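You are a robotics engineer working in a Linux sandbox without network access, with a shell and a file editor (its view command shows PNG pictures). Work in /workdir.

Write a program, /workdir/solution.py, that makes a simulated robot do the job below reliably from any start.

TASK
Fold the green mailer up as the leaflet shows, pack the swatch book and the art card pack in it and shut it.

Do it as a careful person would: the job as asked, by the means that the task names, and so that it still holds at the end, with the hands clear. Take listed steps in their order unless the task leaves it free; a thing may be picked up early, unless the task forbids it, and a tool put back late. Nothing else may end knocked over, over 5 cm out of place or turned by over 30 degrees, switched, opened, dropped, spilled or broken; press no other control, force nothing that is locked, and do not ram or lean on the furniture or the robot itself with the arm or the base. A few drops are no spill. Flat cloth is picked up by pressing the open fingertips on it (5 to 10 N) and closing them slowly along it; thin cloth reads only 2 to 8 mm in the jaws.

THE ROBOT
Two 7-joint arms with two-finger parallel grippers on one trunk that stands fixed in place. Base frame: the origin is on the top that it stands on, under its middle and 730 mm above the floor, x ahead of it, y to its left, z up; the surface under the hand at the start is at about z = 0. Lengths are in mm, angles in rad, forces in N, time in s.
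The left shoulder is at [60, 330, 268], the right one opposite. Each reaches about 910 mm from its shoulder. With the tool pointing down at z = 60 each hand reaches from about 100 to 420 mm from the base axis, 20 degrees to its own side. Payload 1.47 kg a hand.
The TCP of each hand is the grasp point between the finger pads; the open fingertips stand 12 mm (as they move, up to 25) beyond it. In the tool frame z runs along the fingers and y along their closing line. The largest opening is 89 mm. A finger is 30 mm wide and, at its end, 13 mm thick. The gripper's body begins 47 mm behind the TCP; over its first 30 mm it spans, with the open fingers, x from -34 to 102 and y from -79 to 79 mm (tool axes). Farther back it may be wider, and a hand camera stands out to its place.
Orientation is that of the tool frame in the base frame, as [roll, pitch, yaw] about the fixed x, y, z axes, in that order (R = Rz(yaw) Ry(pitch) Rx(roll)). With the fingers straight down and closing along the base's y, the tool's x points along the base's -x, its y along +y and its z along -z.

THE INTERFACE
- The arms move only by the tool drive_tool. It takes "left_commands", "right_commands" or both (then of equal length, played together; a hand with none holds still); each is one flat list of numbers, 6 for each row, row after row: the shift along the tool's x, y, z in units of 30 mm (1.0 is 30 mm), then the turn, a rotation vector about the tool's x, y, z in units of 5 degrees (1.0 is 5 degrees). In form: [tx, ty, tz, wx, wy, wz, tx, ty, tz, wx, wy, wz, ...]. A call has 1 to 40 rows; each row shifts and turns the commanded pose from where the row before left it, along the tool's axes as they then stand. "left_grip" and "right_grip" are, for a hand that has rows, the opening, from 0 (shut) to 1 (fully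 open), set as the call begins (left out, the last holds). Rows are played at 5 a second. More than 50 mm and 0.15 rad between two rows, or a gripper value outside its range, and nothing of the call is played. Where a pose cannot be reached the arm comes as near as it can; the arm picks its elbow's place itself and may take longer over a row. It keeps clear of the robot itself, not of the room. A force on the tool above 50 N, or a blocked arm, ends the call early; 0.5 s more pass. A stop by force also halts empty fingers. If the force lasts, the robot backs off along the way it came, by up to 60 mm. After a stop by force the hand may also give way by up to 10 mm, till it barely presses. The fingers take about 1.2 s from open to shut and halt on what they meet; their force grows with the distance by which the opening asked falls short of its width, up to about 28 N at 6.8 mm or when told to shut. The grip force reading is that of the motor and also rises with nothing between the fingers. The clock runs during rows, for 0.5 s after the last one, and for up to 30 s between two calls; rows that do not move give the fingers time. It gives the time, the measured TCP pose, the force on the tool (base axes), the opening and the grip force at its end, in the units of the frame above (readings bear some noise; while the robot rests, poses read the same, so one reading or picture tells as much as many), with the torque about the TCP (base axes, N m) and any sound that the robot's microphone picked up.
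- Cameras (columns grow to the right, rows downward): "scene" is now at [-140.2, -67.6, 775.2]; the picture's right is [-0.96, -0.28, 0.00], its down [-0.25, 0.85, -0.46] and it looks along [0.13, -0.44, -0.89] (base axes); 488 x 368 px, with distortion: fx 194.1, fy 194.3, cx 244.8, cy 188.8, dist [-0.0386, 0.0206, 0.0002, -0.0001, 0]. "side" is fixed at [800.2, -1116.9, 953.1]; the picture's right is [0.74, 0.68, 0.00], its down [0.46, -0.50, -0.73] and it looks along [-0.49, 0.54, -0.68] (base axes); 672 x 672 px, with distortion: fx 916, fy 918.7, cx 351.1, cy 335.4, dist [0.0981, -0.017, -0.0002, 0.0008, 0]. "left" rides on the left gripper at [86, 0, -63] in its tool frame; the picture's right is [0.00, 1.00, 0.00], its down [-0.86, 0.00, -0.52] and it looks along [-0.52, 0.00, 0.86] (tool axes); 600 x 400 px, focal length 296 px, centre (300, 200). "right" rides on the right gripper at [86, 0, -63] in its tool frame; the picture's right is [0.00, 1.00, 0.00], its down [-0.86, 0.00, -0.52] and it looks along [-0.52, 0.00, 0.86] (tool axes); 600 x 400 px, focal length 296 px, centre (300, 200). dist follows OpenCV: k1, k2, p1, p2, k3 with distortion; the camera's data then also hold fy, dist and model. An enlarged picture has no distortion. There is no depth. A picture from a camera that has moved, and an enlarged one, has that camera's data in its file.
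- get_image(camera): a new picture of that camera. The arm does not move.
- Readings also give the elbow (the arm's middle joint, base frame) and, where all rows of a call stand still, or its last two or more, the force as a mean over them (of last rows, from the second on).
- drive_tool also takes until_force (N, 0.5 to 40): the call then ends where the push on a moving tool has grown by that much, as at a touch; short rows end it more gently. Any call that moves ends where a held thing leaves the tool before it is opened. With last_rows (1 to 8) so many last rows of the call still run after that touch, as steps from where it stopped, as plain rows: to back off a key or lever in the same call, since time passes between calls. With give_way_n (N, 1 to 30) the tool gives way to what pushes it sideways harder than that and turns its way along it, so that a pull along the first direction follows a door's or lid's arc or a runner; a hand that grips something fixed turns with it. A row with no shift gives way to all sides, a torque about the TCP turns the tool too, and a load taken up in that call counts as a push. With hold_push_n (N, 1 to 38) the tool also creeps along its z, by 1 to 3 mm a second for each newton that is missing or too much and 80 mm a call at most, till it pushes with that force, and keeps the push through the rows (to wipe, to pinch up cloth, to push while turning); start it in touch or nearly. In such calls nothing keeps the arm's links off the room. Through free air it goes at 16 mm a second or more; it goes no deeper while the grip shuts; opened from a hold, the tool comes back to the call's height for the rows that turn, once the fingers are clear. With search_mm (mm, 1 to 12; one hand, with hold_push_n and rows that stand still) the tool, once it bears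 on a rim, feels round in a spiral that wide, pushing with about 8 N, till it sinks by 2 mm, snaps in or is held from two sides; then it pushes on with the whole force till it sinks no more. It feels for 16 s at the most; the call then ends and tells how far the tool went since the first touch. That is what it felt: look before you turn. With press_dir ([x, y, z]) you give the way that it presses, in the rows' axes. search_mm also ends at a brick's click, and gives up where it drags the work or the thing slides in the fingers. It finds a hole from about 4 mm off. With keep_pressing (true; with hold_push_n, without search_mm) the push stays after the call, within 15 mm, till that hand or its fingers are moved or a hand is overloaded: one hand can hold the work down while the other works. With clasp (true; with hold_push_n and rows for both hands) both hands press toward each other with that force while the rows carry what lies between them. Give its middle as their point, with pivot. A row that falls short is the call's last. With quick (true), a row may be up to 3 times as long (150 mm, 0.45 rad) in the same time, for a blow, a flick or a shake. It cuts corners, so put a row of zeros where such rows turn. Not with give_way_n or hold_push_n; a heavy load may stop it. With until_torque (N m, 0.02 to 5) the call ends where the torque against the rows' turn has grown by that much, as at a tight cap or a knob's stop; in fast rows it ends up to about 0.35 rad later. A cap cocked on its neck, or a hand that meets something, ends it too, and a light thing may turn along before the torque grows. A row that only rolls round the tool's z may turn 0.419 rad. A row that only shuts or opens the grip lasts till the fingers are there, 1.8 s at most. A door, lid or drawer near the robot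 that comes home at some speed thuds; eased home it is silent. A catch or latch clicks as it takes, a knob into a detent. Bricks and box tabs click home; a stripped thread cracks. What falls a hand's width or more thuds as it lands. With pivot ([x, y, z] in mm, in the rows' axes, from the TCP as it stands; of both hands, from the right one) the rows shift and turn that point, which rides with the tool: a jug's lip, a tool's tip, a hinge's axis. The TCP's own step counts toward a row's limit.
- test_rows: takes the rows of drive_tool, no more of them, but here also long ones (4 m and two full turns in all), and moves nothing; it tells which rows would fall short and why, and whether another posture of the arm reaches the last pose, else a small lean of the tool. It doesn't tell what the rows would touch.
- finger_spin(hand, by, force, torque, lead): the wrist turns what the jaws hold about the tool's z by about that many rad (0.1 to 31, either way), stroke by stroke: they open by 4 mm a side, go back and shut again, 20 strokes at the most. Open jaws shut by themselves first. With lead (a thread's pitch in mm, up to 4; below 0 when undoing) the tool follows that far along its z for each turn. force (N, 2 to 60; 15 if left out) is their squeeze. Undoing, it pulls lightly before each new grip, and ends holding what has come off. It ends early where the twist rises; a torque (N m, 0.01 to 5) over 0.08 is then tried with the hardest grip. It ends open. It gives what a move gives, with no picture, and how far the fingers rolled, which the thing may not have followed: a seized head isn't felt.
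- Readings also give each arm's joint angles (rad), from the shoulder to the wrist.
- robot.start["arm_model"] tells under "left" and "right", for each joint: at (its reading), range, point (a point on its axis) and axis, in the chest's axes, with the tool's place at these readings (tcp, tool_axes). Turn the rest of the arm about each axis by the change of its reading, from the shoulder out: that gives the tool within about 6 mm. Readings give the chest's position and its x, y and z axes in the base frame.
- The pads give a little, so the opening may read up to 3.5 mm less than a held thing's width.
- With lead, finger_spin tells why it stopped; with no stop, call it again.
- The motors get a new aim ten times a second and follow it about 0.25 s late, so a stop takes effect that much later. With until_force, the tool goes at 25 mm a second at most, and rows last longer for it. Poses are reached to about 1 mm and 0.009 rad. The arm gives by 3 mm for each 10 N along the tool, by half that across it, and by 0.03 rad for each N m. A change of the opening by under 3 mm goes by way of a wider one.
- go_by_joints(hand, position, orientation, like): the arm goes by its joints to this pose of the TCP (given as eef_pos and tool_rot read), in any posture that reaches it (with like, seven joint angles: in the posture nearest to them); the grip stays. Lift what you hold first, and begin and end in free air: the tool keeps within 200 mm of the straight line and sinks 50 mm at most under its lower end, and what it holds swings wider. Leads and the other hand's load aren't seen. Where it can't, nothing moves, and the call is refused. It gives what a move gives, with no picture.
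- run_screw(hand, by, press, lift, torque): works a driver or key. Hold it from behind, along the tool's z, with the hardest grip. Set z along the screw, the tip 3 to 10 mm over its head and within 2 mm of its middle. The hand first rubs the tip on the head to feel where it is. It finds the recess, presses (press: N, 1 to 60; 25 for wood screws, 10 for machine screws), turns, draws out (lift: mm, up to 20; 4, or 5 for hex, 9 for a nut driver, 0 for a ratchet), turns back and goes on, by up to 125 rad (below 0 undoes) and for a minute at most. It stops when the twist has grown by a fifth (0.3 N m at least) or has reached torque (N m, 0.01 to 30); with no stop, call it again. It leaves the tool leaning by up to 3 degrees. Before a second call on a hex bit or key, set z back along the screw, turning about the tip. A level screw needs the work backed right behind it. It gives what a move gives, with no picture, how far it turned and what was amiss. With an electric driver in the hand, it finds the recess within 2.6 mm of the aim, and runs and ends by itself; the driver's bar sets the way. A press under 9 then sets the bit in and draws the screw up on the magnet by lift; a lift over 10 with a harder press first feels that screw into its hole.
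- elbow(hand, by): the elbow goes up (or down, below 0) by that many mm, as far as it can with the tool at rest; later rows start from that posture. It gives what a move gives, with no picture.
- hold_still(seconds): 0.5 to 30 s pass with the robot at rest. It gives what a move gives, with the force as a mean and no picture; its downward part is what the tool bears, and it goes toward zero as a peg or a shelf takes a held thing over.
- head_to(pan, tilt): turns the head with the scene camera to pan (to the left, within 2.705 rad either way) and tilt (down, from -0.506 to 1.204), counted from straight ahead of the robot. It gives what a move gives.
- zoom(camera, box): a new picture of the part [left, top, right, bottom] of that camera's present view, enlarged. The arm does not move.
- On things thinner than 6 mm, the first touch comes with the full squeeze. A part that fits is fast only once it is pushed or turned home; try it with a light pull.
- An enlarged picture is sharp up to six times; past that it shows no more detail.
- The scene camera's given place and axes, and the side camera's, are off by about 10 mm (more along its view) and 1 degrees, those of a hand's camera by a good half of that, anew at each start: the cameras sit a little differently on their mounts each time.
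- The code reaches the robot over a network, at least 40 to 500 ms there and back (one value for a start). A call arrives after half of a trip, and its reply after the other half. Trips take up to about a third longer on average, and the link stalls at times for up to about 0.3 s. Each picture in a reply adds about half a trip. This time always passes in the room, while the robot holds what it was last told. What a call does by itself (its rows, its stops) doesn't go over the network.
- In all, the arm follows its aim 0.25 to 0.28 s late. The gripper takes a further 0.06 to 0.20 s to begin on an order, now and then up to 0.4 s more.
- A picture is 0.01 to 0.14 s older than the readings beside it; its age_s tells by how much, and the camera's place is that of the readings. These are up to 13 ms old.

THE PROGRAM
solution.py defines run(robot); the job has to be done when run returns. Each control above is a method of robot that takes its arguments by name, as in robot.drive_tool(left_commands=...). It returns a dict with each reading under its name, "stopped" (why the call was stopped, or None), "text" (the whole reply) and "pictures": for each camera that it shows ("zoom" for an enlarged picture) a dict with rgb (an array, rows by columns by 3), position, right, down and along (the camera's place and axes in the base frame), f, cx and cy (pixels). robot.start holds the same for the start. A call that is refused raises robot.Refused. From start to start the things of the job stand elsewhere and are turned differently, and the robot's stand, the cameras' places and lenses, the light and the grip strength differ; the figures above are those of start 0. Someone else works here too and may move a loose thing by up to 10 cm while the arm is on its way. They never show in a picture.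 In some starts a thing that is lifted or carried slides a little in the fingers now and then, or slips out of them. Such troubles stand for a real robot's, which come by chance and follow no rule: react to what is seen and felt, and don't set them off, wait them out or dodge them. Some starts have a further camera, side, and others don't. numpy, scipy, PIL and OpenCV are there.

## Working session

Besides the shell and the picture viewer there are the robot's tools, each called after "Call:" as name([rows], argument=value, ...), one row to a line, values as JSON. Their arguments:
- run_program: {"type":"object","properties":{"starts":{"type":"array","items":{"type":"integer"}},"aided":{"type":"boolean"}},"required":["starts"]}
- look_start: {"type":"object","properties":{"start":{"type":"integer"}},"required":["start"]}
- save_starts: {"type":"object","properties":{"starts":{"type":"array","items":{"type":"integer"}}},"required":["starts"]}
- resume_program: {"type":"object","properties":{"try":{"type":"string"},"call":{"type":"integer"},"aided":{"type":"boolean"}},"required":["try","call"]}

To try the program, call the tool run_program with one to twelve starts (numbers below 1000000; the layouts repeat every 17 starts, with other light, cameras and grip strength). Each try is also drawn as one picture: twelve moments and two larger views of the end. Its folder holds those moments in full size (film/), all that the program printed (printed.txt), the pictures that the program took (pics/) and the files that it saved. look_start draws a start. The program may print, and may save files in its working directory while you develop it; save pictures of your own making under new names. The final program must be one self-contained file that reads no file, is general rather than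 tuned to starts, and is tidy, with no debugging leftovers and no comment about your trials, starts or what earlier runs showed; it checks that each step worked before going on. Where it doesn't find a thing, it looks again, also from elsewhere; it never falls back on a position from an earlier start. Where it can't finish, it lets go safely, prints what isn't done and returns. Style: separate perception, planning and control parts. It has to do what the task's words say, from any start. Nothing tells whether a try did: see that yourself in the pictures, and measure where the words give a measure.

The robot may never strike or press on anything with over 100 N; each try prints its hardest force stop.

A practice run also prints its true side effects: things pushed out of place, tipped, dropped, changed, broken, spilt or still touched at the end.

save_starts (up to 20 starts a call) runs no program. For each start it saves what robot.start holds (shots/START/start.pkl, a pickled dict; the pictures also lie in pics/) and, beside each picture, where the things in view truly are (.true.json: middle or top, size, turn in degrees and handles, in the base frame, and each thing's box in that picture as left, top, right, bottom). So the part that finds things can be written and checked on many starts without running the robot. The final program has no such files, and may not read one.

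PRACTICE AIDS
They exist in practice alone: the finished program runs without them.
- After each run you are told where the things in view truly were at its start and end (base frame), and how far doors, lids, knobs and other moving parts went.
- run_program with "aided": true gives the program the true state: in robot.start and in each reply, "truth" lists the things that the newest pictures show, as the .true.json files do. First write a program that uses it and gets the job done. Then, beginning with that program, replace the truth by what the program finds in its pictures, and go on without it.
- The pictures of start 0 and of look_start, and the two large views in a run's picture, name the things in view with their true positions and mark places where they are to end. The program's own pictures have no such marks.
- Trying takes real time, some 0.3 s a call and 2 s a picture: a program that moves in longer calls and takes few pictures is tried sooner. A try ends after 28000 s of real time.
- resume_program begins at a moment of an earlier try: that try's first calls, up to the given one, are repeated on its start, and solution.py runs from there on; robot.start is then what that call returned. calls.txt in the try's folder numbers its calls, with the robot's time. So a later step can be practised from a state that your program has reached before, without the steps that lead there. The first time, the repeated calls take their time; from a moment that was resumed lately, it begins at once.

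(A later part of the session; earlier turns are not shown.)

View /workdir/runs/089_start105/film.png

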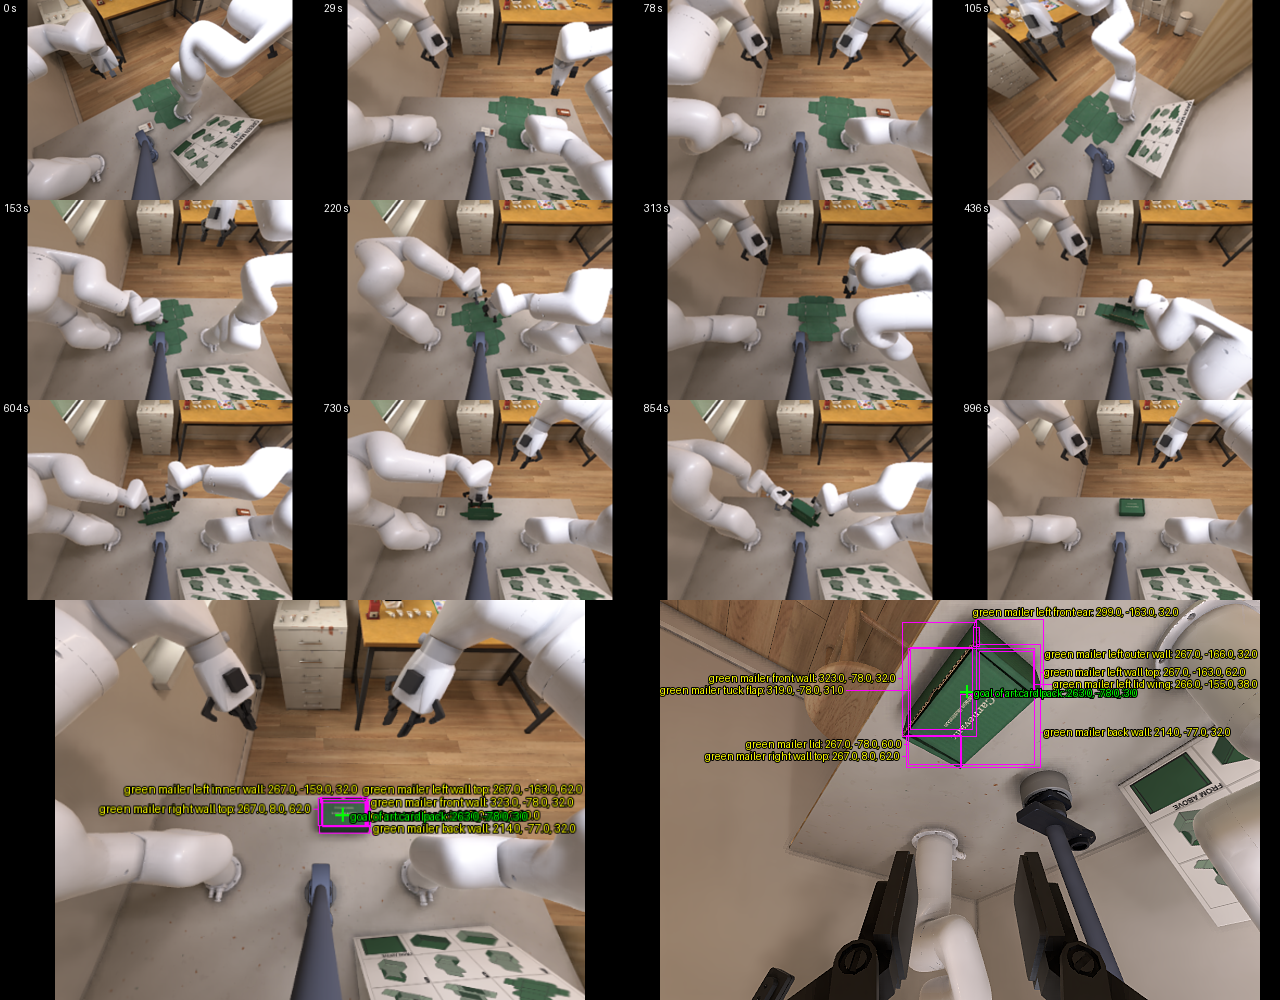

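Call:
run_program(starts=[103,104,106,107,109,110,111,112])

```text
start 103: the program ran to its end; ended at 1150 s after 578 calls; force stops 1, the hardest at 50 N; side effects: none; picture: runs/090_start103/film.png
truly, at the start (base frame, mm): green mailer middle [318.0, -295.0, 2.0], turned 88.0 degrees; swatch book middle [184.0, -553.0, 9.0], turned 159.0 degrees; green mailer inside top [314.0, -295.0, 3.0], turned 88.0 degrees; art card pack middle [190.0, 22.0, 9.0], turned 139.0 degrees; green mailer right front ear middle [404.0, -189.0, 2.0], turned to -0.0 degrees (shut 90.0, open 0.0); green mailer right inner wall middle [324.0, -109.0, 2.0], turned to 0.0 degrees (shut 90.0, open 0.0); green mailer right wall top middle [323.0, -143.0, 2.0], turned to 0.0 degrees (shut 90.0, open 0.0); green mailer right outer wall middle [322.0, -176.0, 2.0], turned to -0.0 degrees (shut 90.0, open 0.0); green mailer front wall middle [402.0, -298.0, 2.0], turned to -0.0 degrees (shut 90.0, open 0.0); green mailer right back ear middle [238.0, -184.0, 2.0], turned to 0.0 degrees (shut 90.0, open 0.0); green mailer back wall middle [233.0, -293.0, 2.0], turned to -0.0 degrees (shut 90.0, open 0.0); green mailer right lid wing middle [153.0, -191.0, 2.0], turned to 0.0 degrees (shut 90.0, open 0.0); green mailer left front ear middle [397.0, -407.0, 2.0], turned to -0.0 degrees (shut 90.0, open 0.0); mailer leaflet middle [-138.0, -410.0, 133.0], turned 88.0 degrees
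truly, at the end (base frame, mm): green mailer middle [250.0, -78.0, 2.0], turned 90.0 degrees; swatch book middle [246.0, -43.0, 12.0], turned 180.0 degrees; green mailer inside top [246.0, -78.0, 3.0], turned 90.0 degrees; art card pack middle [245.0, -115.0, 12.0], turned 179.0 degrees; green mailer left wall top middle [249.0, -163.0, 62.0], turned to 91.6 degrees (shut 90.0, open 0.0); green mailer lid middle [249.0, -78.0, 60.0], turned to 91.3 degrees (shut 90.0, open 0.0); green mailer left front ear middle [282.0, -163.0, 33.0], turned to 89.4 degrees (shut 90.0, open 0.0); green mailer left lid wing middle [248.0, -155.0, 38.0], turned to 89.0 degrees (shut 90.0, open 0.0); green mailer left outer wall middle [249.0, -167.0, 32.0], turned to 89.5 degrees (shut 90.0, open 0.0); green mailer left inner wall middle [249.0, -159.0, 32.0], turned to 87.8 degrees (shut 90.0, open 0.0); green mailer front wall middle [306.0, -78.0, 32.0], turned to 84.5 degrees (shut 90.0, open 0.0); green mailer tuck flap middle [301.0, -78.0, 31.0], turned to 88.2 degrees (shut 90.0, open 0.0); green mailer left back ear middle [220.0, -163.0, 30.0], turned to 89.5 degrees (shut 90.0, open 0.0); green mailer right wall top middle [250.0, 7.0, 63.0], turned to 86.6 degrees (shut 90.0, open 0.0); green mailer right front ear middle [283.0, 7.0, 33.0], turned to 89.4 degrees (shut 90.0, open 0.0); green mailer back wall middle [196.0, -78.0, 32.0], turned to 91.3 degrees (shut 90.0, open 0.0)
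truly, parts that move: green mailer right front ear turns from 90 (shut) to 0 (open) degrees: -0 at the start, -4.1 to 172 on the way, 89.4 at the end; green mailer right inner wall turns from 90 (shut) to 0 (open) degrees: 0 at the start, 0 to 109.1 on the way, 92.7 at the end; green mailer right wall top turns from 90 (shut) to 0 (open) degrees: 0 at the start, -0.1 to 87.5 on the way, 86.6 at the end; green mailer right outer wall turns from 90 (shut) to 0 (open) degrees: -0 at the start, -0 to 90.5 on the way, 89.5 at the end; green mailer front wall turns from 90 (shut) to 0 (open) degrees: -0 at the start, -0 to 138.3 on the way, 84.5 at the end; green mailer right back ear turns from 90 (shut) to 0 (open) degrees: 0 at the start, -69 to 172 on the way, 89.5 at the end; green mailer back wall turns from 90 (shut) to 0 (open) degrees: -0 at the start, -0 to 161.1 on the way, 91.3 at the end; green mailer right lid wing turns from 90 (shut) to 0 (open) degrees: 0 at the start, -24.2 to 165.7 on the way, 89 at the end
Trying to raise the front wall: stopped in row 2 (right hand): the force on the tool passed its limit at 50 N (the readings are from after the stop).
The mailer is folded, packed and shut.

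start 104: the program ran to its end; ended at 1093 s after 570 calls; force stops 0; side effects: none; picture: runs/090_start104/film.png
truly, at the start (base frame, mm): green mailer middle [247.0, -350.0, 2.0], turned 86.0 degrees; swatch book middle [134.0, -732.0, 9.0], turned 7.0 degrees; green mailer inside top [243.0, -350.0, 3.0], turned 86.0 degrees; art card pack middle [139.0, -112.0, 9.0], turned 8.0 degrees; green mailer right inner wall middle [259.0, -165.0, 2.0], turned to 0.0 degrees (shut 90.0, open 0.0); green mailer left inner wall middle [234.0, -536.0, 2.0], turned to 0.0 degrees (shut 90.0, open 0.0); green mailer right wall top middle [257.0, -198.0, 2.0], turned to 0.0 degrees (shut 90.0, open 0.0); green mailer right front ear middle [337.0, -248.0, 2.0], turned to -0.0 degrees (shut 90.0, open 0.0); green mailer left wall top middle [236.0, -503.0, 2.0], turned to 0.0 degrees (shut 90.0, open 0.0); green mailer left back ear middle [156.0, -453.0, 2.0], turned to 0.0 degrees (shut 90.0, open 0.0); green mailer left lid wing middle [73.0, -439.0, 2.0], turned to 0.0 degrees (shut 90.0, open 0.0); green mailer right outer wall middle [254.0, -232.0, 2.0], turned to -0.0 degrees (shut 90.0, open 0.0); green mailer left outer wall middle [239.0, -469.0, 2.0], turned to -0.0 degrees (shut 90.0, open 0.0); green mailer right back ear middle [171.0, -237.0, 2.0], turned to 0.0 degrees (shut 90.0, open 0.0)
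truly, at the end (base frame, mm): green mailer middle [250.0, -75.0, 2.0], turned 90.0 degrees; swatch book middle [244.0, -36.0, 12.0], turned 0.0 degrees; green mailer inside top [246.0, -75.0, 3.0], turned 90.0 degrees; art card pack middle [246.0, -108.0, 12.0], turned 179.0 degrees; green mailer left wall top middle [250.0, -160.0, 62.0], turned to 92.5 degrees (shut 90.0, open 0.0); green mailer lid middle [249.0, -75.0, 60.0], turned to 91.3 degrees (shut 90.0, open 0.0); green mailer left front ear middle [283.0, -160.0, 33.0], turned to 89.4 degrees (shut 90.0, open 0.0); green mailer left lid wing middle [249.0, -152.0, 38.0], turned to 89.0 degrees (shut 90.0, open 0.0); green mailer left outer wall middle [250.0, -163.0, 32.0], turned to 89.6 degrees (shut 90.0, open 0.0); green mailer left inner wall middle [250.0, -156.0, 32.0], turned to 86.9 degrees (shut 90.0, open 0.0); green mailer front wall middle [306.0, -75.0, 32.0], turned to 84.8 degrees (shut 90.0, open 0.0); green mailer tuck flap middle [301.0, -75.0, 31.0], turned to 88.2 degrees (shut 90.0, open 0.0); green mailer left back ear middle [220.0, -160.0, 30.0], turned to 89.5 degrees (shut 90.0, open 0.0); green mailer right wall top middle [250.0, 10.0, 62.0], turned to 92.2 degrees (shut 90.0, open 0.0); green mailer right front ear middle [283.0, 10.0, 33.0], turned to 89.4 degrees (shut 90.0, open 0.0); green mailer back wall middle [196.0, -75.0, 32.0], turned to 91.3 degrees (shut 90.0, open 0.0)
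truly, parts that move: green mailer right inner wall turns from 90 (shut) to 0 (open) degrees: 0 at the start, 0 to 109.3 on the way, 87.1 at the end; green mailer left inner wall turns from 90 (shut) to 0 (open) degrees: 0 at the start, 0 to 109.2 on the way, 86.9 at the end; green mailer right wall top turns from 90 (shut) to 0 (open) degrees: 0 at the start, -0.2 to 98.8 on the way, 92.2 at the end; green mailer right front ear turns from 90 (shut) to 0 (open) degrees: -0 at the start, -4 to 167.5 on the way, 89.4 at the end; green mailer left wall top turns from 90 (shut) to 0 (open) degrees: 0 at the start, -0.6 to 99.8 on the way, 92.5 at the end; green mailer left back ear turns from 90 (shut) to 0 (open) degrees: 0 at the start, -60.6 to 172 on the way, 89.5 at the end; green mailer left lid wing turns from 90 (shut) to 0 (open) degrees: 0 at the start, 0 to 171 on the way, 89 at the end; green mailer right outer wall turns from 90 (shut) to 0 (open) degrees: -0 at the start, -0 to 90.4 on the way, 89.6 at the end
Trying to put the things aside: the art card pack has been moved.
The mailer is folded, packed and shut.

start 106: the program ran to its end; ended at 1268 s after 697 calls; force stops 0; side effects: none; picture: runs/090_start106/film.png
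truly, at the start (base frame, mm): green mailer middle [75.0, -149.0, 2.0], turned -166.0 degrees; swatch book middle [200.0, -546.0, 9.0], turned 40.0 degrees; green mailer inside top [76.0, -153.0, 3.0], turned -166.0 degrees; art card pack middle [144.0, 44.0, 9.0], turned 12.0 degrees; green mailer left inner wall middle [256.0, -104.0, 2.0], turned to 0.0 degrees (shut 90.0, open 0.0); green mailer left wall top middle [223.0, -112.0, 2.0], turned to 0.0 degrees (shut 90.0, open 0.0); pan tray leaflet middle [-256.0, -890.0, 393.0], turned -90.0 degrees; green mailer left outer wall middle [191.0, -120.0, 2.0], turned to -0.0 degrees (shut 90.0, open 0.0); green mailer left front ear middle [160.0, -42.0, 2.0], turned to -0.0 degrees (shut 90.0, open 0.0); green mailer left back ear middle [201.0, -204.0, 2.0], turned to 0.0 degrees (shut 90.0, open 0.0); easel leaflet middle [-256.0, -890.0, 83.0], turned -90.0 degrees; green mailer tuck flap middle [135.0, -389.0, 2.0], turned to -0.0 degrees (shut 90.0, open 0.0); green mailer left lid wing middle [212.0, -288.0, 2.0], turned to 0.0 degrees (shut 90.0, open 0.0)
truly, at the end (base frame, mm): green mailer middle [250.0, -78.0, 2.0], turned 90.0 degrees; swatch book middle [247.0, -40.0, 12.0], turned 0.0 degrees; green mailer inside top [246.0, -78.0, 3.0], turned 90.0 degrees; art card pack middle [245.0, -112.0, 12.0], turned -180.0 degrees; green mailer left wall top middle [250.0, -163.0, 62.0], turned to 93.7 degrees (shut 90.0, open 0.0); green mailer lid middle [249.0, -78.0, 60.0], turned to 91.3 degrees (shut 90.0, open 0.0); green mailer left front ear middle [282.0, -163.0, 33.0], turned to 89.4 degrees (shut 90.0, open 0.0); green mailer left lid wing middle [249.0, -155.0, 38.0], turned to 89.0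 degrees (shut 90.0, open 0.0); green mailer left outer wall middle [250.0, -166.0, 32.0], turned to 89.6 degrees (shut 90.0, open 0.0); green mailer left inner wall middle [250.0, -159.0, 32.0], turned to 85.6 degrees (shut 90.0, open 0.0); green mailer front wall middle [306.0, -78.0, 32.0], turned to 85.1 degrees (shut 90.0, open 0.0); green mailer tuck flap middle [301.0, -78.0, 31.0], turned to 88.2 degrees (shut 90.0, open 0.0); green mailer left back ear middle [220.0, -163.0, 30.0], turned to 89.5 degrees (shut 90.0, open 0.0); green mailer right wall top middle [249.0, 7.0, 62.0], turned to 92.0 degrees (shut 90.0, open 0.0); green mailer back wall middle [196.0, -78.0, 32.0], turned to 91.3 degrees (shut 90.0, open 0.0); green mailer right front ear middle [282.0, 7.0, 33.0], turned to 89.4 degrees (shut 90.0, open 0.0)
truly, parts that move: green mailer left inner wall turns from 90 (shut) to 0 (open) degrees: 0 at the start, -0.1 to 109.2 on the way, 85.6 at the end; green mailer left wall top turns from 90 (shut) to 0 (open) degrees: 0 at the start, -0.6 to 99.7 on the way, 93.7 at the end; green mailer left outer wall turns from 90 (shut) to 0 (open) degrees: -0 at the start, -1 to 90.4 on the way, 89.6 at the end; green mailer left front ear turns from 90 (shut) to 0 (open) degrees: -0 at the start, -6.2 to 171.7 on the way, 89.4 at the end; green mailer left back ear turns from 90 (shut) to 0 (open) degrees: 0 at the start, -56.2 to 172 on the way, 89.5 at the end; green mailer tuck flap turns from 90 (shut) to 0 (open) degrees: -0 at the start, -0 to 127.7 on the way, 88.2 at the end; green mailer left lid wing turns from 90 (shut) to 0 (open) degrees: 0 at the start, 0 to 166.4 on the way, 89 at the end; green mailer lid turns from 90 (shut) to 0 (open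) degrees: -0 at the start, -9.9 to 91.3 on the way, 91.3 at the end
Trying to pack the art card pack: the art card pack has been moved.
The mailer is folded, packed and shut.

start 107: the program ran to its end; ended at 978 s after 550 calls; force stops 0; side effects: none; picture: runs/090_start107/film.png
truly, at the start (base frame, mm): green mailer middle [178.0, 62.0, 2.0], turned 126.0 degrees; swatch book middle [309.0, 343.0, 9.0], turned -54.0 degrees; green mailer inside top [175.0, 59.0, 3.0], turned 126.0 degrees; art card pack middle [288.0, -306.0, 9.0], turned -143.0 degrees; mailer leaflet middle [491.0, 12.0, 133.0], turned -97.0 degrees; green mailer left inner wall middle [287.0, -89.0, 2.0], turned to 0.0 degrees (shut 90.0, open 0.0); green mailer left wall top middle [268.0, -62.0, 2.0], turned to 0.0 degrees (shut 90.0, open 0.0); green mailer left front ear middle [309.0, 22.0, 2.0], turned to -0.0 degrees (shut 90.0, open 0.0); green mailer left outer wall middle [248.0, -35.0, 2.0], turned to -0.0 degrees (shut 90.0, open 0.0); green mailer left back ear middle [175.0, -75.0, 2.0], turned to 0.0 degrees (shut 90.0, open 0.0); green mailer front wall middle [246.0, 111.0, 2.0], turned to 0.0 degrees (shut 90.0, open 0.0); green mailer right front ear middle [181.0, 198.0, 2.0], turned to -0.0 degrees (shut 90.0, open 0.0); green mailer left lid wing middle [100.0, -117.0, 2.0], turned to 0.0 degrees (shut 90.0, open 0.0); green mailer back wall middle [109.0, 12.0, 2.0], turned to -0.0 degrees (shut 90.0, open 0.0); green mailer right outer wall middle [108.0, 158.0, 2.0], turned to -0.0 degrees (shut 90.0, open 0.0); green mailer right wall top middle [88.0, 185.0, 2.0], turned to 0.0 degrees (shut 90.0, open 0.0)
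truly, at the end (base frame, mm): green mailer middle [250.0, -73.0, 2.0], turned 90.0 degrees; swatch book middle [249.0, -30.0, 12.0], turned 1.0 degrees; green mailer inside top [246.0, -73.0, 3.0], turned 90.0 degrees; art card pack middle [247.0, -106.0, 12.0], turned 180.0 degrees; green mailer left wall top middle [250.0, -158.0, 62.0], turned to 93.5 degrees (shut 90.0, open 0.0); green mailer lid middle [250.0, -73.0, 60.0], turned to 91.3 degrees (shut 90.0, open 0.0); green mailer left front ear middle [283.0, -158.0, 32.0], turned to 89.4 degrees (shut 90.0, open 0.0); green mailer left lid wing middle [249.0, -150.0, 38.0], turned to 89.0 degrees (shut 90.0, open 0.0); green mailer left outer wall middle [250.0, -161.0, 32.0], turned to 89.6 degrees (shut 90.0, open 0.0); green mailer left inner wall middle [250.0, -154.0, 32.0], turned to 85.8 degrees (shut 90.0, open 0.0); green mailer front wall middle [306.0, -73.0, 32.0], turned to 85.4 degrees (shut 90.0, open 0.0); mailer leaflet middle [502.0, 11.0, 133.0], turned -95.0 degrees; green mailer tuck flap middle [301.0, -73.0, 31.0], turned to 88.2 degrees (shut 90.0, open 0.0); green mailer left back ear middle [221.0, -158.0, 30.0], turned to 89.5 degrees (shut 90.0, open 0.0); green mailer right wall top middle [250.0, 12.0, 62.0], turned to 92.4 degrees (shut 90.0, open 0.0); green mailer right front ear middle [282.0, 12.0, 32.0], turned to 89.4 degrees (shut 90.0, open 0.0)
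truly, parts that move: green mailer left inner wall turns from 90 (shut) to 0 (open) degrees: 0 at the start, 0 to 108.6 on the way, 85.8 at the end; green mailer left wall top turns from 90 (shut) to 0 (open) degrees: 0 at the start, -0.6 to 99.2 on the way, 93.5 at the end; green mailer left front ear turns from 90 (shut) to 0 (open) degrees: -0 at the start, -3.2 to 171.1 on the way, 89.4 at the end; green mailer left outer wall turns from 90 (shut) to 0 (open) degrees: -0 at the start, -0 to 90.4 on the way, 89.6 at the end; green mailer left back ear turns from 90 (shut) to 0 (open) degrees: 0 at the start, -56.7 to 172 on the way, 89.5 at the end; green mailer front wall turns from 90 (shut) to 0 (open) degrees: 0 at the start, 0 to 138.4 on the way, 85.4 at the end; green mailer right front ear turns from 90 (shut) to 0 (open) degrees: -0 at the start, -3.2 to 171.9 on the way, 89.4 at the end; green mailer left lid wing turns from 90 (shut) to 0 (open) degrees: 0 at the start, 0 to 166.4 on the way, 89 at the end
Trying to put the things aside: the art card pack has been moved.
Trying to put the things aside: the art card pack has been moved.
The mailer is folded, packed and shut.

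start 109: the program ran to its end; ended at 941 s after 527 calls; force stops 0; side effects: none; picture: runs/090_start109/film.png
truly, at the start (base frame, mm): green mailer middle [214.0, -49.0, 2.0], turned 119.0 degrees; swatch book middle [284.0, -487.0, 9.0], turned -60.0 degrees; green mailer inside top [211.0, -51.0, 3.0], turned 119.0 degrees; art card pack middle [18.0, 129.0, 9.0], turned 39.0 degrees; pan tray leaflet middle [-206.0, -840.0, 393.0], turned -90.0 degrees; green mailer left front ear middle [340.0, -103.0, 2.0], turned to -0.0 degrees (shut 90.0, open 0.0); green mailer front wall middle [287.0, -8.0, 2.0], turned to 0.0 degrees (shut 90.0, open 0.0); easel leaflet middle [-206.0, -840.0, 83.0], turned -90.0 degrees; green mailer left outer wall middle [272.0, -153.0, 2.0], turned to -0.0 degrees (shut 90.0, open 0.0); green mailer right front ear middle [233.0, 86.0, 2.0], turned to -0.0 degrees (shut 90.0, open 0.0); green mailer left wall top middle [289.0, -182.0, 2.0], turned to 0.0 degrees (shut 90.0, open 0.0); green mailer left inner wall middle [305.0, -211.0, 2.0], turned to 0.0 degrees (shut 90.0, open 0.0)
truly, at the end (base frame, mm): green mailer middle [252.0, -76.0, 2.0], turned 90.0 degrees; swatch book middle [254.0, -40.0, 12.0], turned 0.0 degrees; green mailer inside top [248.0, -76.0, 3.0], turned 90.0 degrees; art card pack middle [251.0, -112.0, 12.0], turned 0.0 degrees; green mailer left wall top middle [252.0, -162.0, 62.0], turned to 92.3 degrees (shut 90.0, open 0.0); green mailer lid middle [251.0, -76.0, 60.0], turned to 91.3 degrees (shut 90.0, open 0.0); green mailer left front ear middle [285.0, -161.0, 33.0], turned to 89.4 degrees (shut 90.0, open 0.0); green mailer left lid wing middle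 [251.0, -154.0, 38.0], turned to 89.0 degrees (shut 90.0, open 0.0); green mailer left outer wall middle [252.0, -165.0, 32.0], turned to 89.6 degrees (shut 90.0, open 0.0); green mailer left inner wall middle [252.0, -158.0, 32.0], turned to 87.1 degrees (shut 90.0, open 0.0); green mailer front wall middle [308.0, -76.0, 32.0], turned to 84.5 degrees (shut 90.0, open 0.0); green mailer tuck flap middle [303.0, -76.0, 31.0], turned to 88.2 degrees (shut 90.0, open 0.0); green mailer left back ear middle [222.0, -161.0, 30.0], turned to 89.5 degrees (shut 90.0, open 0.0); green mailer right wall top middle [251.0, 9.0, 62.0], turned to 92.5 degrees (shut 90.0, open 0.0); green mailer right front ear middle [285.0, 9.0, 33.0], turned to 89.4 degrees (shut 90.0, open 0.0); green mailer back wall middle [198.0, -76.0, 32.0], turned to 91.3 degrees (shut 90.0, open 0.0)
truly, parts that move: green mailer left front ear turns from 90 (shut) to 0 (open) degrees: -0 at the start, -2.8 to 171.2 on the way, 89.4 at the end; green mailer front wall turns from 90 (shut) to 0 (open) degrees: 0 at the start, 0 to 136.9 on the way, 84.5 at the end; green mailer left outer wall turns from 90 (shut) to 0 (open) degrees: -0 at the start, -0 to 90.4 on the way, 89.6 at the end; green mailer right front ear turns from 90 (shut) to 0 (open) degrees: -0 at the start, -2.8 to 172 on the way, 89.4 at the end; green mailer left wall top turns from 90 (shut) to 0 (open) degrees: 0 at the start, -0.6 to 99.6 on the way, 92.3 at the end; green mailer left inner wall turns from 90 (shut) to 0 (open) degrees: 0 at the start, 0 to 109.4 on the way, 87.1 at the end; green mailer left lid wing turns from 90 (shut) to 0 (open) degrees: 0 at the start, 0 to 165.8 on the way, 89 at the end; green mailer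 left back ear turns from 90 (shut) to 0 (open) degrees: 0 at the start, -65.2 to 172 on the way, 89.5 at the end
Trying to pack the swatch book: the swatch book does not go down to its place.
The mailer is folded, packed and shut.

start 110: the program ran to its end; ended at 1138 s after 570 calls; force stops 1, the hardest at 50 N; side effects: none; picture: runs/090_start110/film.png
truly, at the start (base frame, mm): green mailer middle [272.0, -361.0, 2.0], turned 93.0 degrees; swatch book middle [200.0, -623.0, 9.0], turned 134.0 degrees; green mailer inside top [268.0, -362.0, 3.0], turned 93.0 degrees; art card pack middle [161.0, -152.0, 9.0], turned -102.0 degrees; green mailer right inner wall middle [264.0, -175.0, 2.0], turned to 0.0 degrees (shut 90.0, open 0.0); green mailer right wall top middle [265.0, -209.0, 2.0], turned to 0.0 degrees (shut 90.0, open 0.0); green mailer right front ear middle [350.0, -249.0, 2.0], turned to -0.0 degrees (shut 90.0, open 0.0); green mailer right outer wall middle [267.0, -242.0, 2.0], turned to -0.0 degrees (shut 90.0, open 0.0); green mailer left lid wing middle [109.0, -468.0, 2.0], turned to 0.0 degrees (shut 90.0, open 0.0); green mailer left inner wall middle [281.0, -547.0, 2.0], turned to 0.0 degrees (shut 90.0, open 0.0); green mailer right back ear middle [184.0, -257.0, 2.0], turned to 0.0 degrees (shut 90.0, open 0.0); green mailer left back ear middle [194.0, -474.0, 2.0], turned to 0.0 degrees (shut 90.0, open 0.0); green mailer left wall top middle [279.0, -514.0, 2.0], turned to 0.0 degrees (shut 90.0, open 0.0); green mailer front wall middle [356.0, -358.0, 2.0], turned to 0.0 degrees (shut 90.0, open 0.0); pan tray leaflet middle [-157.0, -1090.0, 393.0], turned -90.0 degrees; green mailer left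 outer wall middle [278.0, -480.0, 2.0], turned to -0.0 degrees (shut 90.0, open 0.0)
truly, at the end (base frame, mm): green mailer middle [254.0, -78.0, 2.0], turned 90.0 degrees; swatch book middle [254.0, -35.0, 12.0], turned -180.0 degrees; green mailer inside top [250.0, -78.0, 3.0], turned 90.0 degrees; art card pack middle [253.0, -111.0, 12.0], turned -179.0 degrees; green mailer left wall top middle [253.0, -163.0, 62.0], turned to 92.4 degrees (shut 90.0, open 0.0); green mailer lid middle [254.0, -78.0, 60.0], turned to 91.3 degrees (shut 90.0, open 0.0); green mailer left front ear middle [286.0, -163.0, 32.0], turned to 89.4 degrees (shut 90.0, open 0.0); green mailer left lid wing middle [252.0, -155.0, 38.0], turned to 89.0 degrees (shut 90.0, open 0.0); green mailer left outer wall middle [253.0, -166.0, 32.0], turned to 89.6 degrees (shut 90.0, open 0.0); green mailer left inner wall middle [253.0, -159.0, 32.0], turned to 86.9 degrees (shut 90.0, open 0.0); green mailer front wall middle [310.0, -78.0, 32.0], turned to 85.9 degrees (shut 90.0, open 0.0); green mailer tuck flap middle [305.0, -78.0, 31.0], turned to 88.2 degrees (shut 90.0, open 0.0); green mailer left back ear middle [224.0, -163.0, 30.0], turned to 89.5 degrees (shut 90.0, open 0.0); green mailer right wall top middle [254.0, 7.0, 63.0], turned to 91.0 degrees (shut 90.0, open 0.0); green mailer back wall middle [200.0, -77.0, 32.0], turned to 91.3 degrees (shut 90.0, open 0.0); green mailer right front ear middle [287.0, 7.0, 32.0], turned to 89.4 degrees (shut 90.0, open 0.0)
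truly, parts that move: green mailer right inner wall turns from 90 (shut) to 0 (open) degrees: 0 at the start, 0 to 109 on the way, 88.3 at the end; green mailer right wall top turns from 90 (shut) to 0 (open) degrees: 0 at the start, 0 to 99.2 on the way, 91 at the end; green mailer right front ear turns from 90 (shut) to 0 (open) degrees: -0 at the start, -5.2 to 169.9 on the way, 89.4 at the end; green mailer right outer wall turns from 90 (shut) to 0 (open) degrees: -0 at the start, -0 to 90.4 on the way, 89.5 at the end; green mailer left lid wing turns from 90 (shut) to 0 (open) degrees: 0 at the start, 0 to 168.7 on the way, 89 at the end; green mailer left inner wall turns from 90 (shut) to 0 (open) degrees: 0 at the start, 0 to 109.3 on the way, 86.9 at the end; green mailer right back ear turns from 90 (shut) to 0 (open) degrees: 0 at the start, -72 to 172 on the way, 89.5 at the end; green mailer left back ear turns from 90 (shut) to 0 (open) degrees: 0 at the start, -72 to 172 on the way, 89.5 at the end
Trying to raise the front wall: stopped in row 2 (right hand): the force on the tool passed its limit at 50 N (the readings are from after the stop).
The mailer is folded, packed and shut.

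start 111: the program ran to its end; ended at 1014 s after 499 calls; force stops 0; side effects: none; picture: runs/090_start111/film.png
truly, at the start (base frame, mm): green mailer middle [256.0, -192.0, 2.0], turned 78.0 degrees; swatch book middle [104.0, -594.0, 9.0], turned 49.0 degrees; green mailer inside top [253.0, -191.0, 3.0], turned 78.0 degrees; art card pack middle [38.0, 115.0, 9.0], turned 46.0 degrees; green mailer right front ear middle [360.0, -102.0, 2.0], turned to -0.0 degrees (shut 90.0, open 0.0); green mailer right inner wall middle [294.0, -10.0, 2.0], turned to 0.0 degrees (shut 90.0, open 0.0); green mailer right wall top middle [287.0, -42.0, 2.0], turned to 0.0 degrees (shut 90.0, open 0.0); green mailer right outer wall middle [281.0, -75.0, 2.0], turned to -0.0 degrees (shut 90.0, open 0.0); green mailer front wall middle [339.0, -209.0, 2.0], turned to 0.0 degrees (shut 90.0, open 0.0); green mailer right back ear middle [197.0, -69.0, 2.0], turned to 0.0 degrees (shut 90.0, open 0.0); green mailer left front ear middle [316.0, -315.0, 2.0], turned to -0.0 degrees (shut 90.0, open 0.0); green mailer back wall middle [174.0, -175.0, 2.0], turned to -0.0 degrees (shut 90.0, open 0.0); green mailer left outer wall middle [232.0, -308.0, 2.0], turned to -0.0 degrees (shut 90.0, open 0.0); green mailer right lid wing middle [112.0, -61.0, 2.0], turned to 0.0 degrees (shut 90.0, open 0.0); green mailer left wall top middle [225.0, -342.0, 2.0], turned to 0.0 degrees (shut 90.0, open 0.0); green mailer lid middle [92.0, -158.0, 2.0], turned to -0.0 degrees (shut 90.0, open 0.0)
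truly, at the end (base frame, mm): green mailer middle [247.0, -75.0, 2.0], turned 90.0 degrees; green mailer inside top [243.0, -75.0, 3.0], turned 90.0 degrees; art card pack middle [243.0, -108.0, 12.0], turned 0.0 degrees; green mailer left wall top middle [247.0, -160.0, 62.0], turned to 93.2 degrees (shut 90.0, open 0.0); green mailer left front ear middle [280.0, -160.0, 33.0], turned to 89.4 degrees (shut 90.0, open 0.0); green mailer lid middle [247.0, -75.0, 60.0], turned to 91.3 degrees (shut 90.0, open 0.0); green mailer left lid wing middle [246.0, -152.0, 38.0], turned to 89.0 degrees (shut 90.0, open 0.0); green mailer left outer wall middle [247.0, -163.0, 32.0], turned to 89.6 degrees (shut 90.0, open 0.0); green mailer left inner wall middle [247.0, -156.0, 32.0], turned to 86.1 degrees (shut 90.0, open 0.0); green mailer front wall middle [304.0, -75.0, 32.0], turned to 84.6 degrees (shut 90.0, open 0.0); green mailer tuck flap middle [299.0, -75.0, 31.0], turned to 88.2 degrees (shut 90.0, open 0.0); green mailer left back ear middle [218.0, -160.0, 30.0], turned to 89.5 degrees (shut 90.0, open 0.0); green mailer right wall top middle [247.0, 11.0, 62.0], turned to 92.4 degrees (shut 90.0, open 0.0); green mailer right front ear middle [280.0, 10.0, 33.0], turned to 89.4 degrees (shut 90.0, open 0.0); green mailer back wall middle [194.0, -75.0, 32.0], turned to 91.3 degrees (shut 90.0, open 0.0); green mailer right outer wall middle [247.0, 14.0, 32.0], turned to 89.6 degrees (shut 90.0, open 0.0)
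truly, parts that move: green mailer right front ear turns from 90 (shut) to 0 (open) degrees: -0 at the start, -2.9 to 171.4 on the way, 89.4 at the end; green mailer right inner wall turns from 90 (shut) to 0 (open) degrees: 0 at the start, 0 to 108.8 on the way, 87 at the end; green mailer right wall top turns from 90 (shut) to 0 (open) degrees: 0 at the start, -0.2 to 99.5 on the way, 92.4 at the end; green mailer right outer wall turns from 90 (shut) to 0 (open) degrees: -0 at the start, -0 to 90.4 on the way, 89.6 at the end; green mailer front wall turns from 90 (shut) to 0 (open) degrees: 0 at the start, 0 to 137.7 on the way, 84.6 at the end; green mailer right back ear turns from 90 (shut) to 0 (open) degrees: 0 at the start, -69.2 to 172 on the way, 89.5 at the end; green mailer left front ear turns from 90 (shut) to 0 (open) degrees: -0 at the start, -2.9 to 172 on the way, 89.4 at the end; green mailer back wall turns from 90 (shut) to 0 (open) degrees: -0 at the start, -0 to 161.1 on the way, 91.3 at the end
The mailer is folded, packed and shut.

start 112: the program ran to its end; ended at 1049 s after 561 calls; force stops 0; side effects: none; picture: runs/090_start112/film.png
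truly, at the start (base frame, mm): green mailer middle [250.0, -441.0, 2.0], turned 83.0 degrees; swatch book middle [116.0, -681.0, 9.0], turned -51.0 degrees; green mailer inside top [246.0, -440.0, 3.0], turned 83.0 degrees; art card pack middle [86.0, -160.0, 9.0], turned -85.0 degrees; green mailer left inner wall middle [228.0, -626.0, 2.0], turned to 0.0 degrees (shut 90.0, open 0.0); green mailer left back ear middle [154.0, -539.0, 2.0], turned to 0.0 degrees (shut 90.0, open 0.0); green mailer left lid wing middle [71.0, -520.0, 2.0], turned to 0.0 degrees (shut 90.0, open 0.0); green mailer left wall top middle [232.0, -593.0, 2.0], turned to 0.0 degrees (shut 90.0, open 0.0); green mailer left outer wall middle [236.0, -559.0, 2.0], turned to -0.0 degrees (shut 90.0, open 0.0); green mailer right inner wall middle [271.0, -256.0, 2.0], turned to 0.0 degrees (shut 90.0, open 0.0); green mailer right wall top middle [268.0, -289.0, 2.0], turned to 0.0 degrees (shut 90.0, open 0.0); green mailer right front ear middle [345.0, -343.0, 2.0], turned to -0.0 degrees (shut 90.0, open 0.0); green mailer left front ear middle [319.0, -559.0, 2.0], turned to -0.0 degrees (shut 90.0, open 0.0); green mailer lid middle [83.0, -421.0, 2.0], turned to -0.0 degrees (shut 90.0, open 0.0); green mailer right outer wall middle [264.0, -323.0, 2.0], turned to -0.0 degrees (shut 90.0, open 0.0); green mailer back wall middle [166.0, -431.0, 2.0], turned to -0.0 degrees (shut 90.0, open 0.0)
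truly, at the end (base frame, mm): green mailer middle [251.0, -72.0, 2.0], turned 91.0 degrees; swatch book middle [246.0, -36.0, 12.0], turned 1.0 degrees; green mailer inside top [247.0, -73.0, 3.0], turned 91.0 degrees; art card pack middle [249.0, -106.0, 12.0], turned -179.0 degrees; green mailer left wall top middle [252.0, -158.0, 62.0], turned to 92.1 degrees (shut 90.0, open 0.0); green mailer lid middle [251.0, -72.0, 60.0], turned to 91.3 degrees (shut 90.0, open 0.0); green mailer left front ear middle [284.0, -157.0, 32.0], turned to 89.5 degrees (shut 90.0, open 0.0); green mailer left lid wing middle [251.0, -150.0, 38.0], turned to 89.0 degrees (shut 90.0, open 0.0); green mailer left outer wall middle [252.0, -161.0, 32.0], turned to 89.6 degrees (shut 90.0, open 0.0); green mailer left inner wall middle [252.0, -154.0, 32.0], turned to 87.2 degrees (shut 90.0, open 0.0); green mailer front wall middle [307.0, -72.0, 32.0], turned to 87.0 degrees (shut 90.0, open 0.0); green mailer tuck flap middle [303.0, -72.0, 31.0], turned to 88.3 degrees (shut 90.0, open 0.0); green mailer left back ear middle [223.0, -158.0, 30.0], turned to 89.5 degrees (shut 90.0, open 0.0); green mailer right wall top middle [250.0, 13.0, 63.0], turned to 90.4 degrees (shut 90.0, open 0.0); green mailer right front ear middle [282.0, 13.0, 32.0], turned to 89.4 degrees (shut 90.0, open 0.0); green mailer back wall middle [198.0, -73.0, 32.0], turned to 91.3 degrees (shut 90.0, open 0.0)
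truly, parts that move: green mailer left inner wall turns from 90 (shut) to 0 (open) degrees: 0 at the start, 0 to 108.6 on the way, 87.2 at the end; green mailer left back ear turns from 90 (shut) to 0 (open) degrees: 0 at the start, -53.7 to 172 on the way, 89.5 at the end; green mailer left lid wing turns from 90 (shut) to 0 (open) degrees: 0 at the start, 0 to 166.7 on the way, 89 at the end; green mailer left wall top turns from 90 (shut) to 0 (open) degrees: 0 at the start, -0.6 to 99.4 on the way, 92.1 at the end; green mailer left outer wall turns from 90 (shut) to 0 (open) degrees: -0 at the start, -0 to 90.4 on the way, 89.6 at the end; green mailer right inner wall turns from 90 (shut) to 0 (open) degrees: 0 at the start, 0 to 108.9 on the way, 88.9 at the end; green mailer right wall top turns from 90 (shut) to 0 (open) degrees: 0 at the start, -0.1 to 99.8 on the way, 90.4 at the end; green mailer right front ear turns from 90 (shut) to 0 (open) degrees: -0 at the start, -3.4 to 170.9 on the way, 89.4 at the end
The mailer is folded, packed and shut.
```

```bash
cd /workdir; ls runs | tail -20; ls runs/090_start111 runs/090_start111/pics | head -100; cat runs/090_start111/printed.txt | tail -30; cat src_089/*.py | cmp - solution.py && echo same
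```

```text
088_start28
088_start29
088_start30
088_start31
088_start32
088_start33
088_start39
088_start6
089_start100
089_start102
089_start105
089_start108
090_start103
090_start104
090_start106
090_start107
090_start109
090_start110
090_start111
090_start112
runs/090_start111:
calls.txt
film
film.png
pics
printed.txt
solution.py

runs/090_start111/pics:
000_left.json
000_left.png
000_right.json
000_right.png
000_scene.json
000_scene.png
000_side.json
000_side.png
006_scene.json
006_scene.png
007_zoom.json
007_zoom.png
009_scene.json
009_scene.png
010_zoom.json
010_zoom.png
012_scene.json
012_scene.png
013_zoom.json
013_zoom.png
014_left.json
014_left.png
015_right.json
015_right.png
018_right.json
018_right.png
019_zoom.json
019_zoom.png
027_right.json
027_right.png
030_right.json
030_right.png
036_right.json
036_right.png
042_right.json
042_right.png
054_zoom.json
054_zoom.png
055_zoom.json
055_zoom.png
067_zoom.json
067_zoom.png
068_zoom.json
068_zoom.png
069_zoom.json
069_zoom.png
075_zoom.json
075_zoom.png
076_zoom.json
076_zoom.png
087_zoom.json
087_zoom.png
088_zoom.json
088_zoom.png
089_zoom.json
089_zoom.png
093_zoom.json
093_zoom.png
094_zoom.json
094_zoom.png
102_zoom.json
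102_zoom.png
103_zoom.json
103_zoom.png
104_zoom.json
104_zoom.png
105_zoom.json
105_zoom.png
106_zoom.json
106_zoom.png
107_zoom.json
107_zoom.png
110_left.json
110_left.png
114_right.json
114_right.png
121_zoom.json
121_zoom.png
144_zoom.json
144_zoom.png
145_zoom.json
145_zoom.png
146_zoom.json
146_zoom.png
151_zoom.json
151_zoom.png
152_zoom.json
152_zoom.png
156_zoom.json
156_zoom.png
157_zoom.json
The mailer is folded, packed and shut.
same
```

View /workdir/runs/090_start111/film.png

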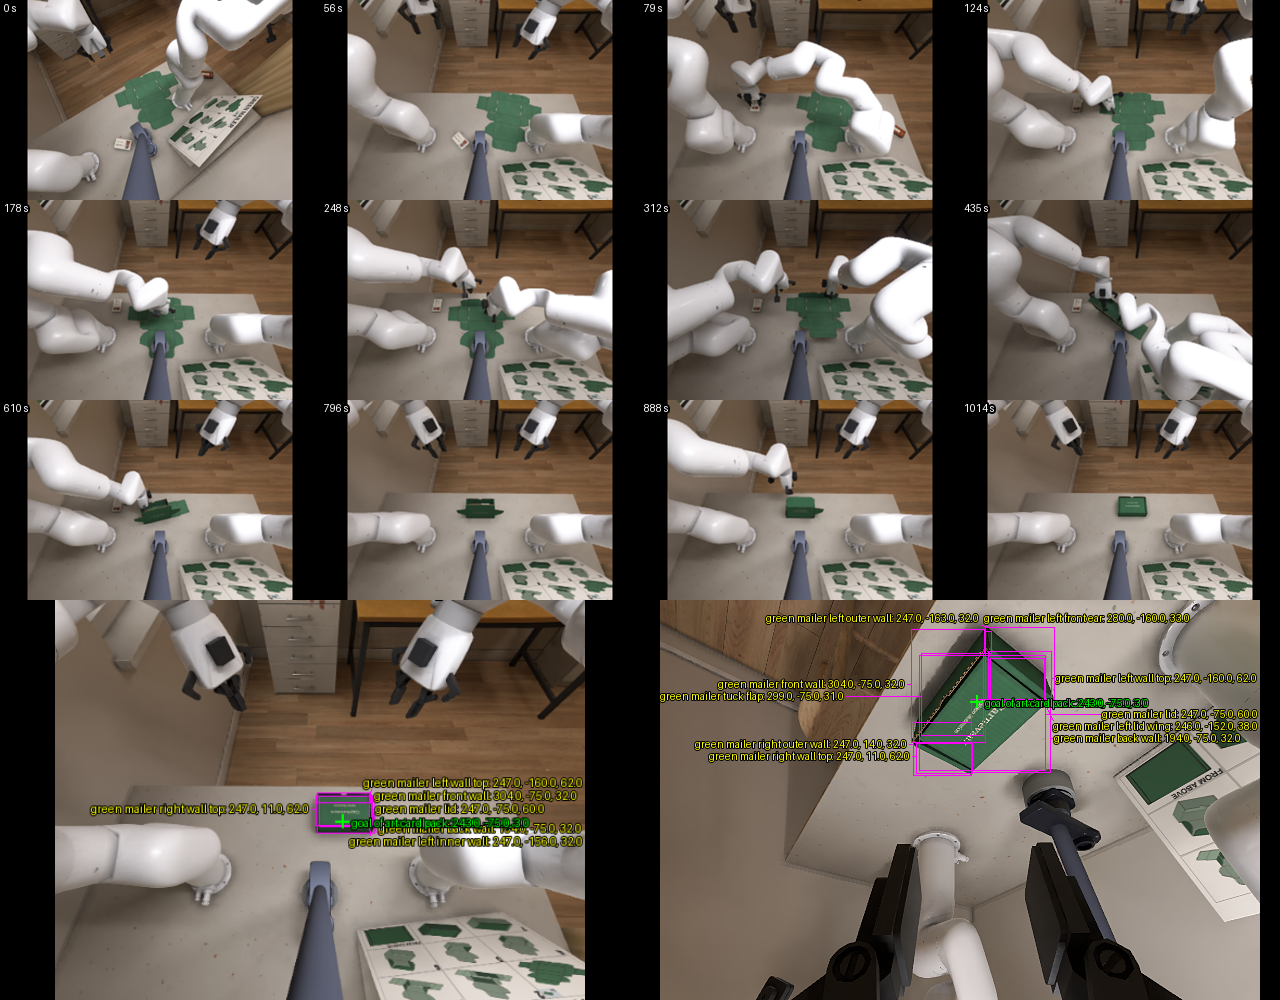

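```bash
cd /workdir; ls runs/090_start111/pics/*.png | sed 's/.*\///' | tr '\n' ' '; echo; awk '{print substr($0,1,110)}' runs/090_start111/calls.txt | sed -n 225,330p
```

```text
000_left.png 000_right.png 000_scene.png 000_side.png 006_scene.png 007_zoom.png 009_scene.png 010_zoom.png 012_scene.png 013_zoom.png 014_left.png 015_right.png 018_right.png 019_zoom.png 027_right.png 030_right.png 036_right.png 042_right.png 054_zoom.png 055_zoom.png 067_zoom.png 068_zoom.png 069_zoom.png 075_zoom.png 076_zoom.png 087_zoom.png 088_zoom.png 089_zoom.png 093_zoom.png 094_zoom.png 102_zoom.png 103_zoom.png 104_zoom.png 105_zoom.png 106_zoom.png 107_zoom.png 110_left.png 114_right.png 121_zoom.png 144_zoom.png 145_zoom.png 146_zoom.png 151_zoom.png 152_zoom.png 156_zoom.png 157_zoom.png 178_zoom.png 179_zoom.png 180_zoom.png 184_zoom.png 185_zoom.png 219_zoom.png 220_zoom.png 221_zoom.png 225_zoom.png 226_zoom.png 230_zoom.png 231_zoom.png 246_zoom.png 247_zoom.png 250_zoom.png 251_zoom.png 261_zoom.png 262_zoom.png 297_zoom.png 298_zoom.png 303_zoom.png 304_zoom.png 305_zoom.png 308_zoom.png 309_zoom.png 313_zoom.png 314_zoom.png 329_zoom.png 330_zoom.png 333_zoom.png 334_zoom.png 344_zoom.png 345_zoom.png 374_zoom.png 375_zoom.png 380_zoom.png 381_zoom.png 382_zoom.png 386_right.png 388_right.png 391_zoom.png 392_zoom.png 395_right.png 401_zoom.png 402_zoom.png 403_zoom.png 404_zoom.png 405_zoom.png 406_zoom.png 412_right.png 414_right.png 417_zoom.png 418_zoom.png 420_right.png 429_zoom.png 430_zoom.png 431_zoom.png 432_zoom.png 433_zoom.png 434_zoom.png 437_zoom.png 438_zoom.png 442_zoom.png 443_zoom.png 454_zoom.png 455_zoom.png 469_zoom.png 470_zoom.png 475_zoom.png 476_zoom.png 477_zoom.png 481_zoom.png 482_zoom.png 486_zoom.png 487_zoom.png 500_zoom.png 501_zoom.png 507_zoom.png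 508_zoom.png 509_zoom.png 512_zoom.png 513_zoom.png 519_zoom.png 520_zoom.png 529_zoom.png 530_zoom.png 531_zoom.png 535_zoom.png 536_zoom.png 547_zoom.png 548_zoom.png 549_zoom.png 
225 482.2 s zoom
226 482.7 s zoom
227 487.7 s go_by_joints
228 489.3 s drive_tool
229 491.3 s drive_tool
230 493.8 s drive_tool
231 496.2 s drive_tool
232 498.0 s drive_tool
233 501.4 s drive_tool
234 505.8 s drive_tool
235 506.8 s drive_tool
236 508.5 s drive_tool
237 511.1 s drive_tool
238 512.7 s drive_tool
239 514.3 s drive_tool
240 515.7 s drive_tool
241 517.0 s drive_tool
242 518.4 s drive_tool
243 520.8 s drive_tool
244 522.2 s drive_tool
245 524.2 s drive_tool
246 525.6 s drive_tool
247 528.4 s drive_tool
248 529.8 s drive_tool
249 531.6 s drive_tool
250 533.6 s drive_tool
251 534.8 s drive_tool
252 536.0 s drive_tool
253 537.1 s drive_tool
254 538.1 s drive_tool
255 539.1 s drive_tool
256 540.6 s drive_tool
257 542.6 s go_by_joints
258 542.9 s zoom
259 543.3 s zoom
260 546.1 s drive_tool
261 548.5 s drive_tool
262 550.1 s drive_tool
263 552.7 s go_by_joints
264 553.0 s zoom
265 553.5 s zoom
266 554.0 s zoom
267 557.5 s go_by_joints
268 559.0 s drive_tool
269 559.3 s zoom
270 559.8 s zoom
271 561.9 s drive_tool
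272 564.7 s drive_tool
273 566.8 s drive_tool
274 567.1 s zoom
275 567.5 s zoom
276 577.3 s go_by_joints
277 579.7 s drive_tool
278 581.3 s drive_tool
279 585.8 s drive_tool
280 587.7 s drive_tool
281 591.0 s drive_tool
282 592.0 s drive_tool
283 594.8 s drive_tool
284 597.4 s drive_tool
285 599.2 s drive_tool
286 602.2 s drive_tool
287 603.2 s drive_tool
288 605.4 s go_by_joints
289 605.7 s zoom
290 606.2 s zoom
291 609.8 s drive_tool
292 610.1 s zoom
293 610.6 s zoom
294 617.0 s go_by_joints
295 619.2 s drive_tool
296 620.8 s drive_tool
297 622.0 s drive_tool
298 623.4 s drive_tool
299 624.6 s drive_tool
300 628.6 s drive_tool
301 632.0 s drive_tool
302 635.0 s go_by_joints
303 635.2 s zoom
304 635.7 s zoom
305 641.4 s go_by_joints
306 643.0 s drive_tool
307 644.6 s drive_tool
308 649.0 s drive_tool
309 650.0 s drive_tool
310 651.6 s drive_tool
311 654.3 s drive_tool
312 655.9 s drive_tool
313 657.5 s drive_tool
314 658.7 s drive_tool
315 660.1 s drive_tool
316 661.6 s drive_tool
317 664.0 s drive_tool
318 665.9 s drive_tool
319 667.9 s drive_tool
320 669.3 s drive_tool
321 672.1 s drive_tool
322 673.6 s drive_tool
323 675.3 s drive_tool
324 677.3 s drive_tool
325 678.5 s drive_tool
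326 679.8 s drive_tool
327 681.0 s drive_tool
328 681.9 s drive_tool
329 683.3 s drive_tool
330 685.3 s go_by_joints
```

```bash
cd /workdir; python3 -c "
from PIL import Image
n=['402','405','429','430','432','433','437','438']
W=Image.new('RGB',(1600,800))
for i,k in enumerate(n):
    im=Image.open(f'runs/090_start111/pics/{k}_zoom.png').convert('RGB'); im.thumbnail((400,400)); W.paste(im,((i%4)*400,(i//4)*400))
W.save('/tmp/m111.png')"
```

```text
(no output)
```

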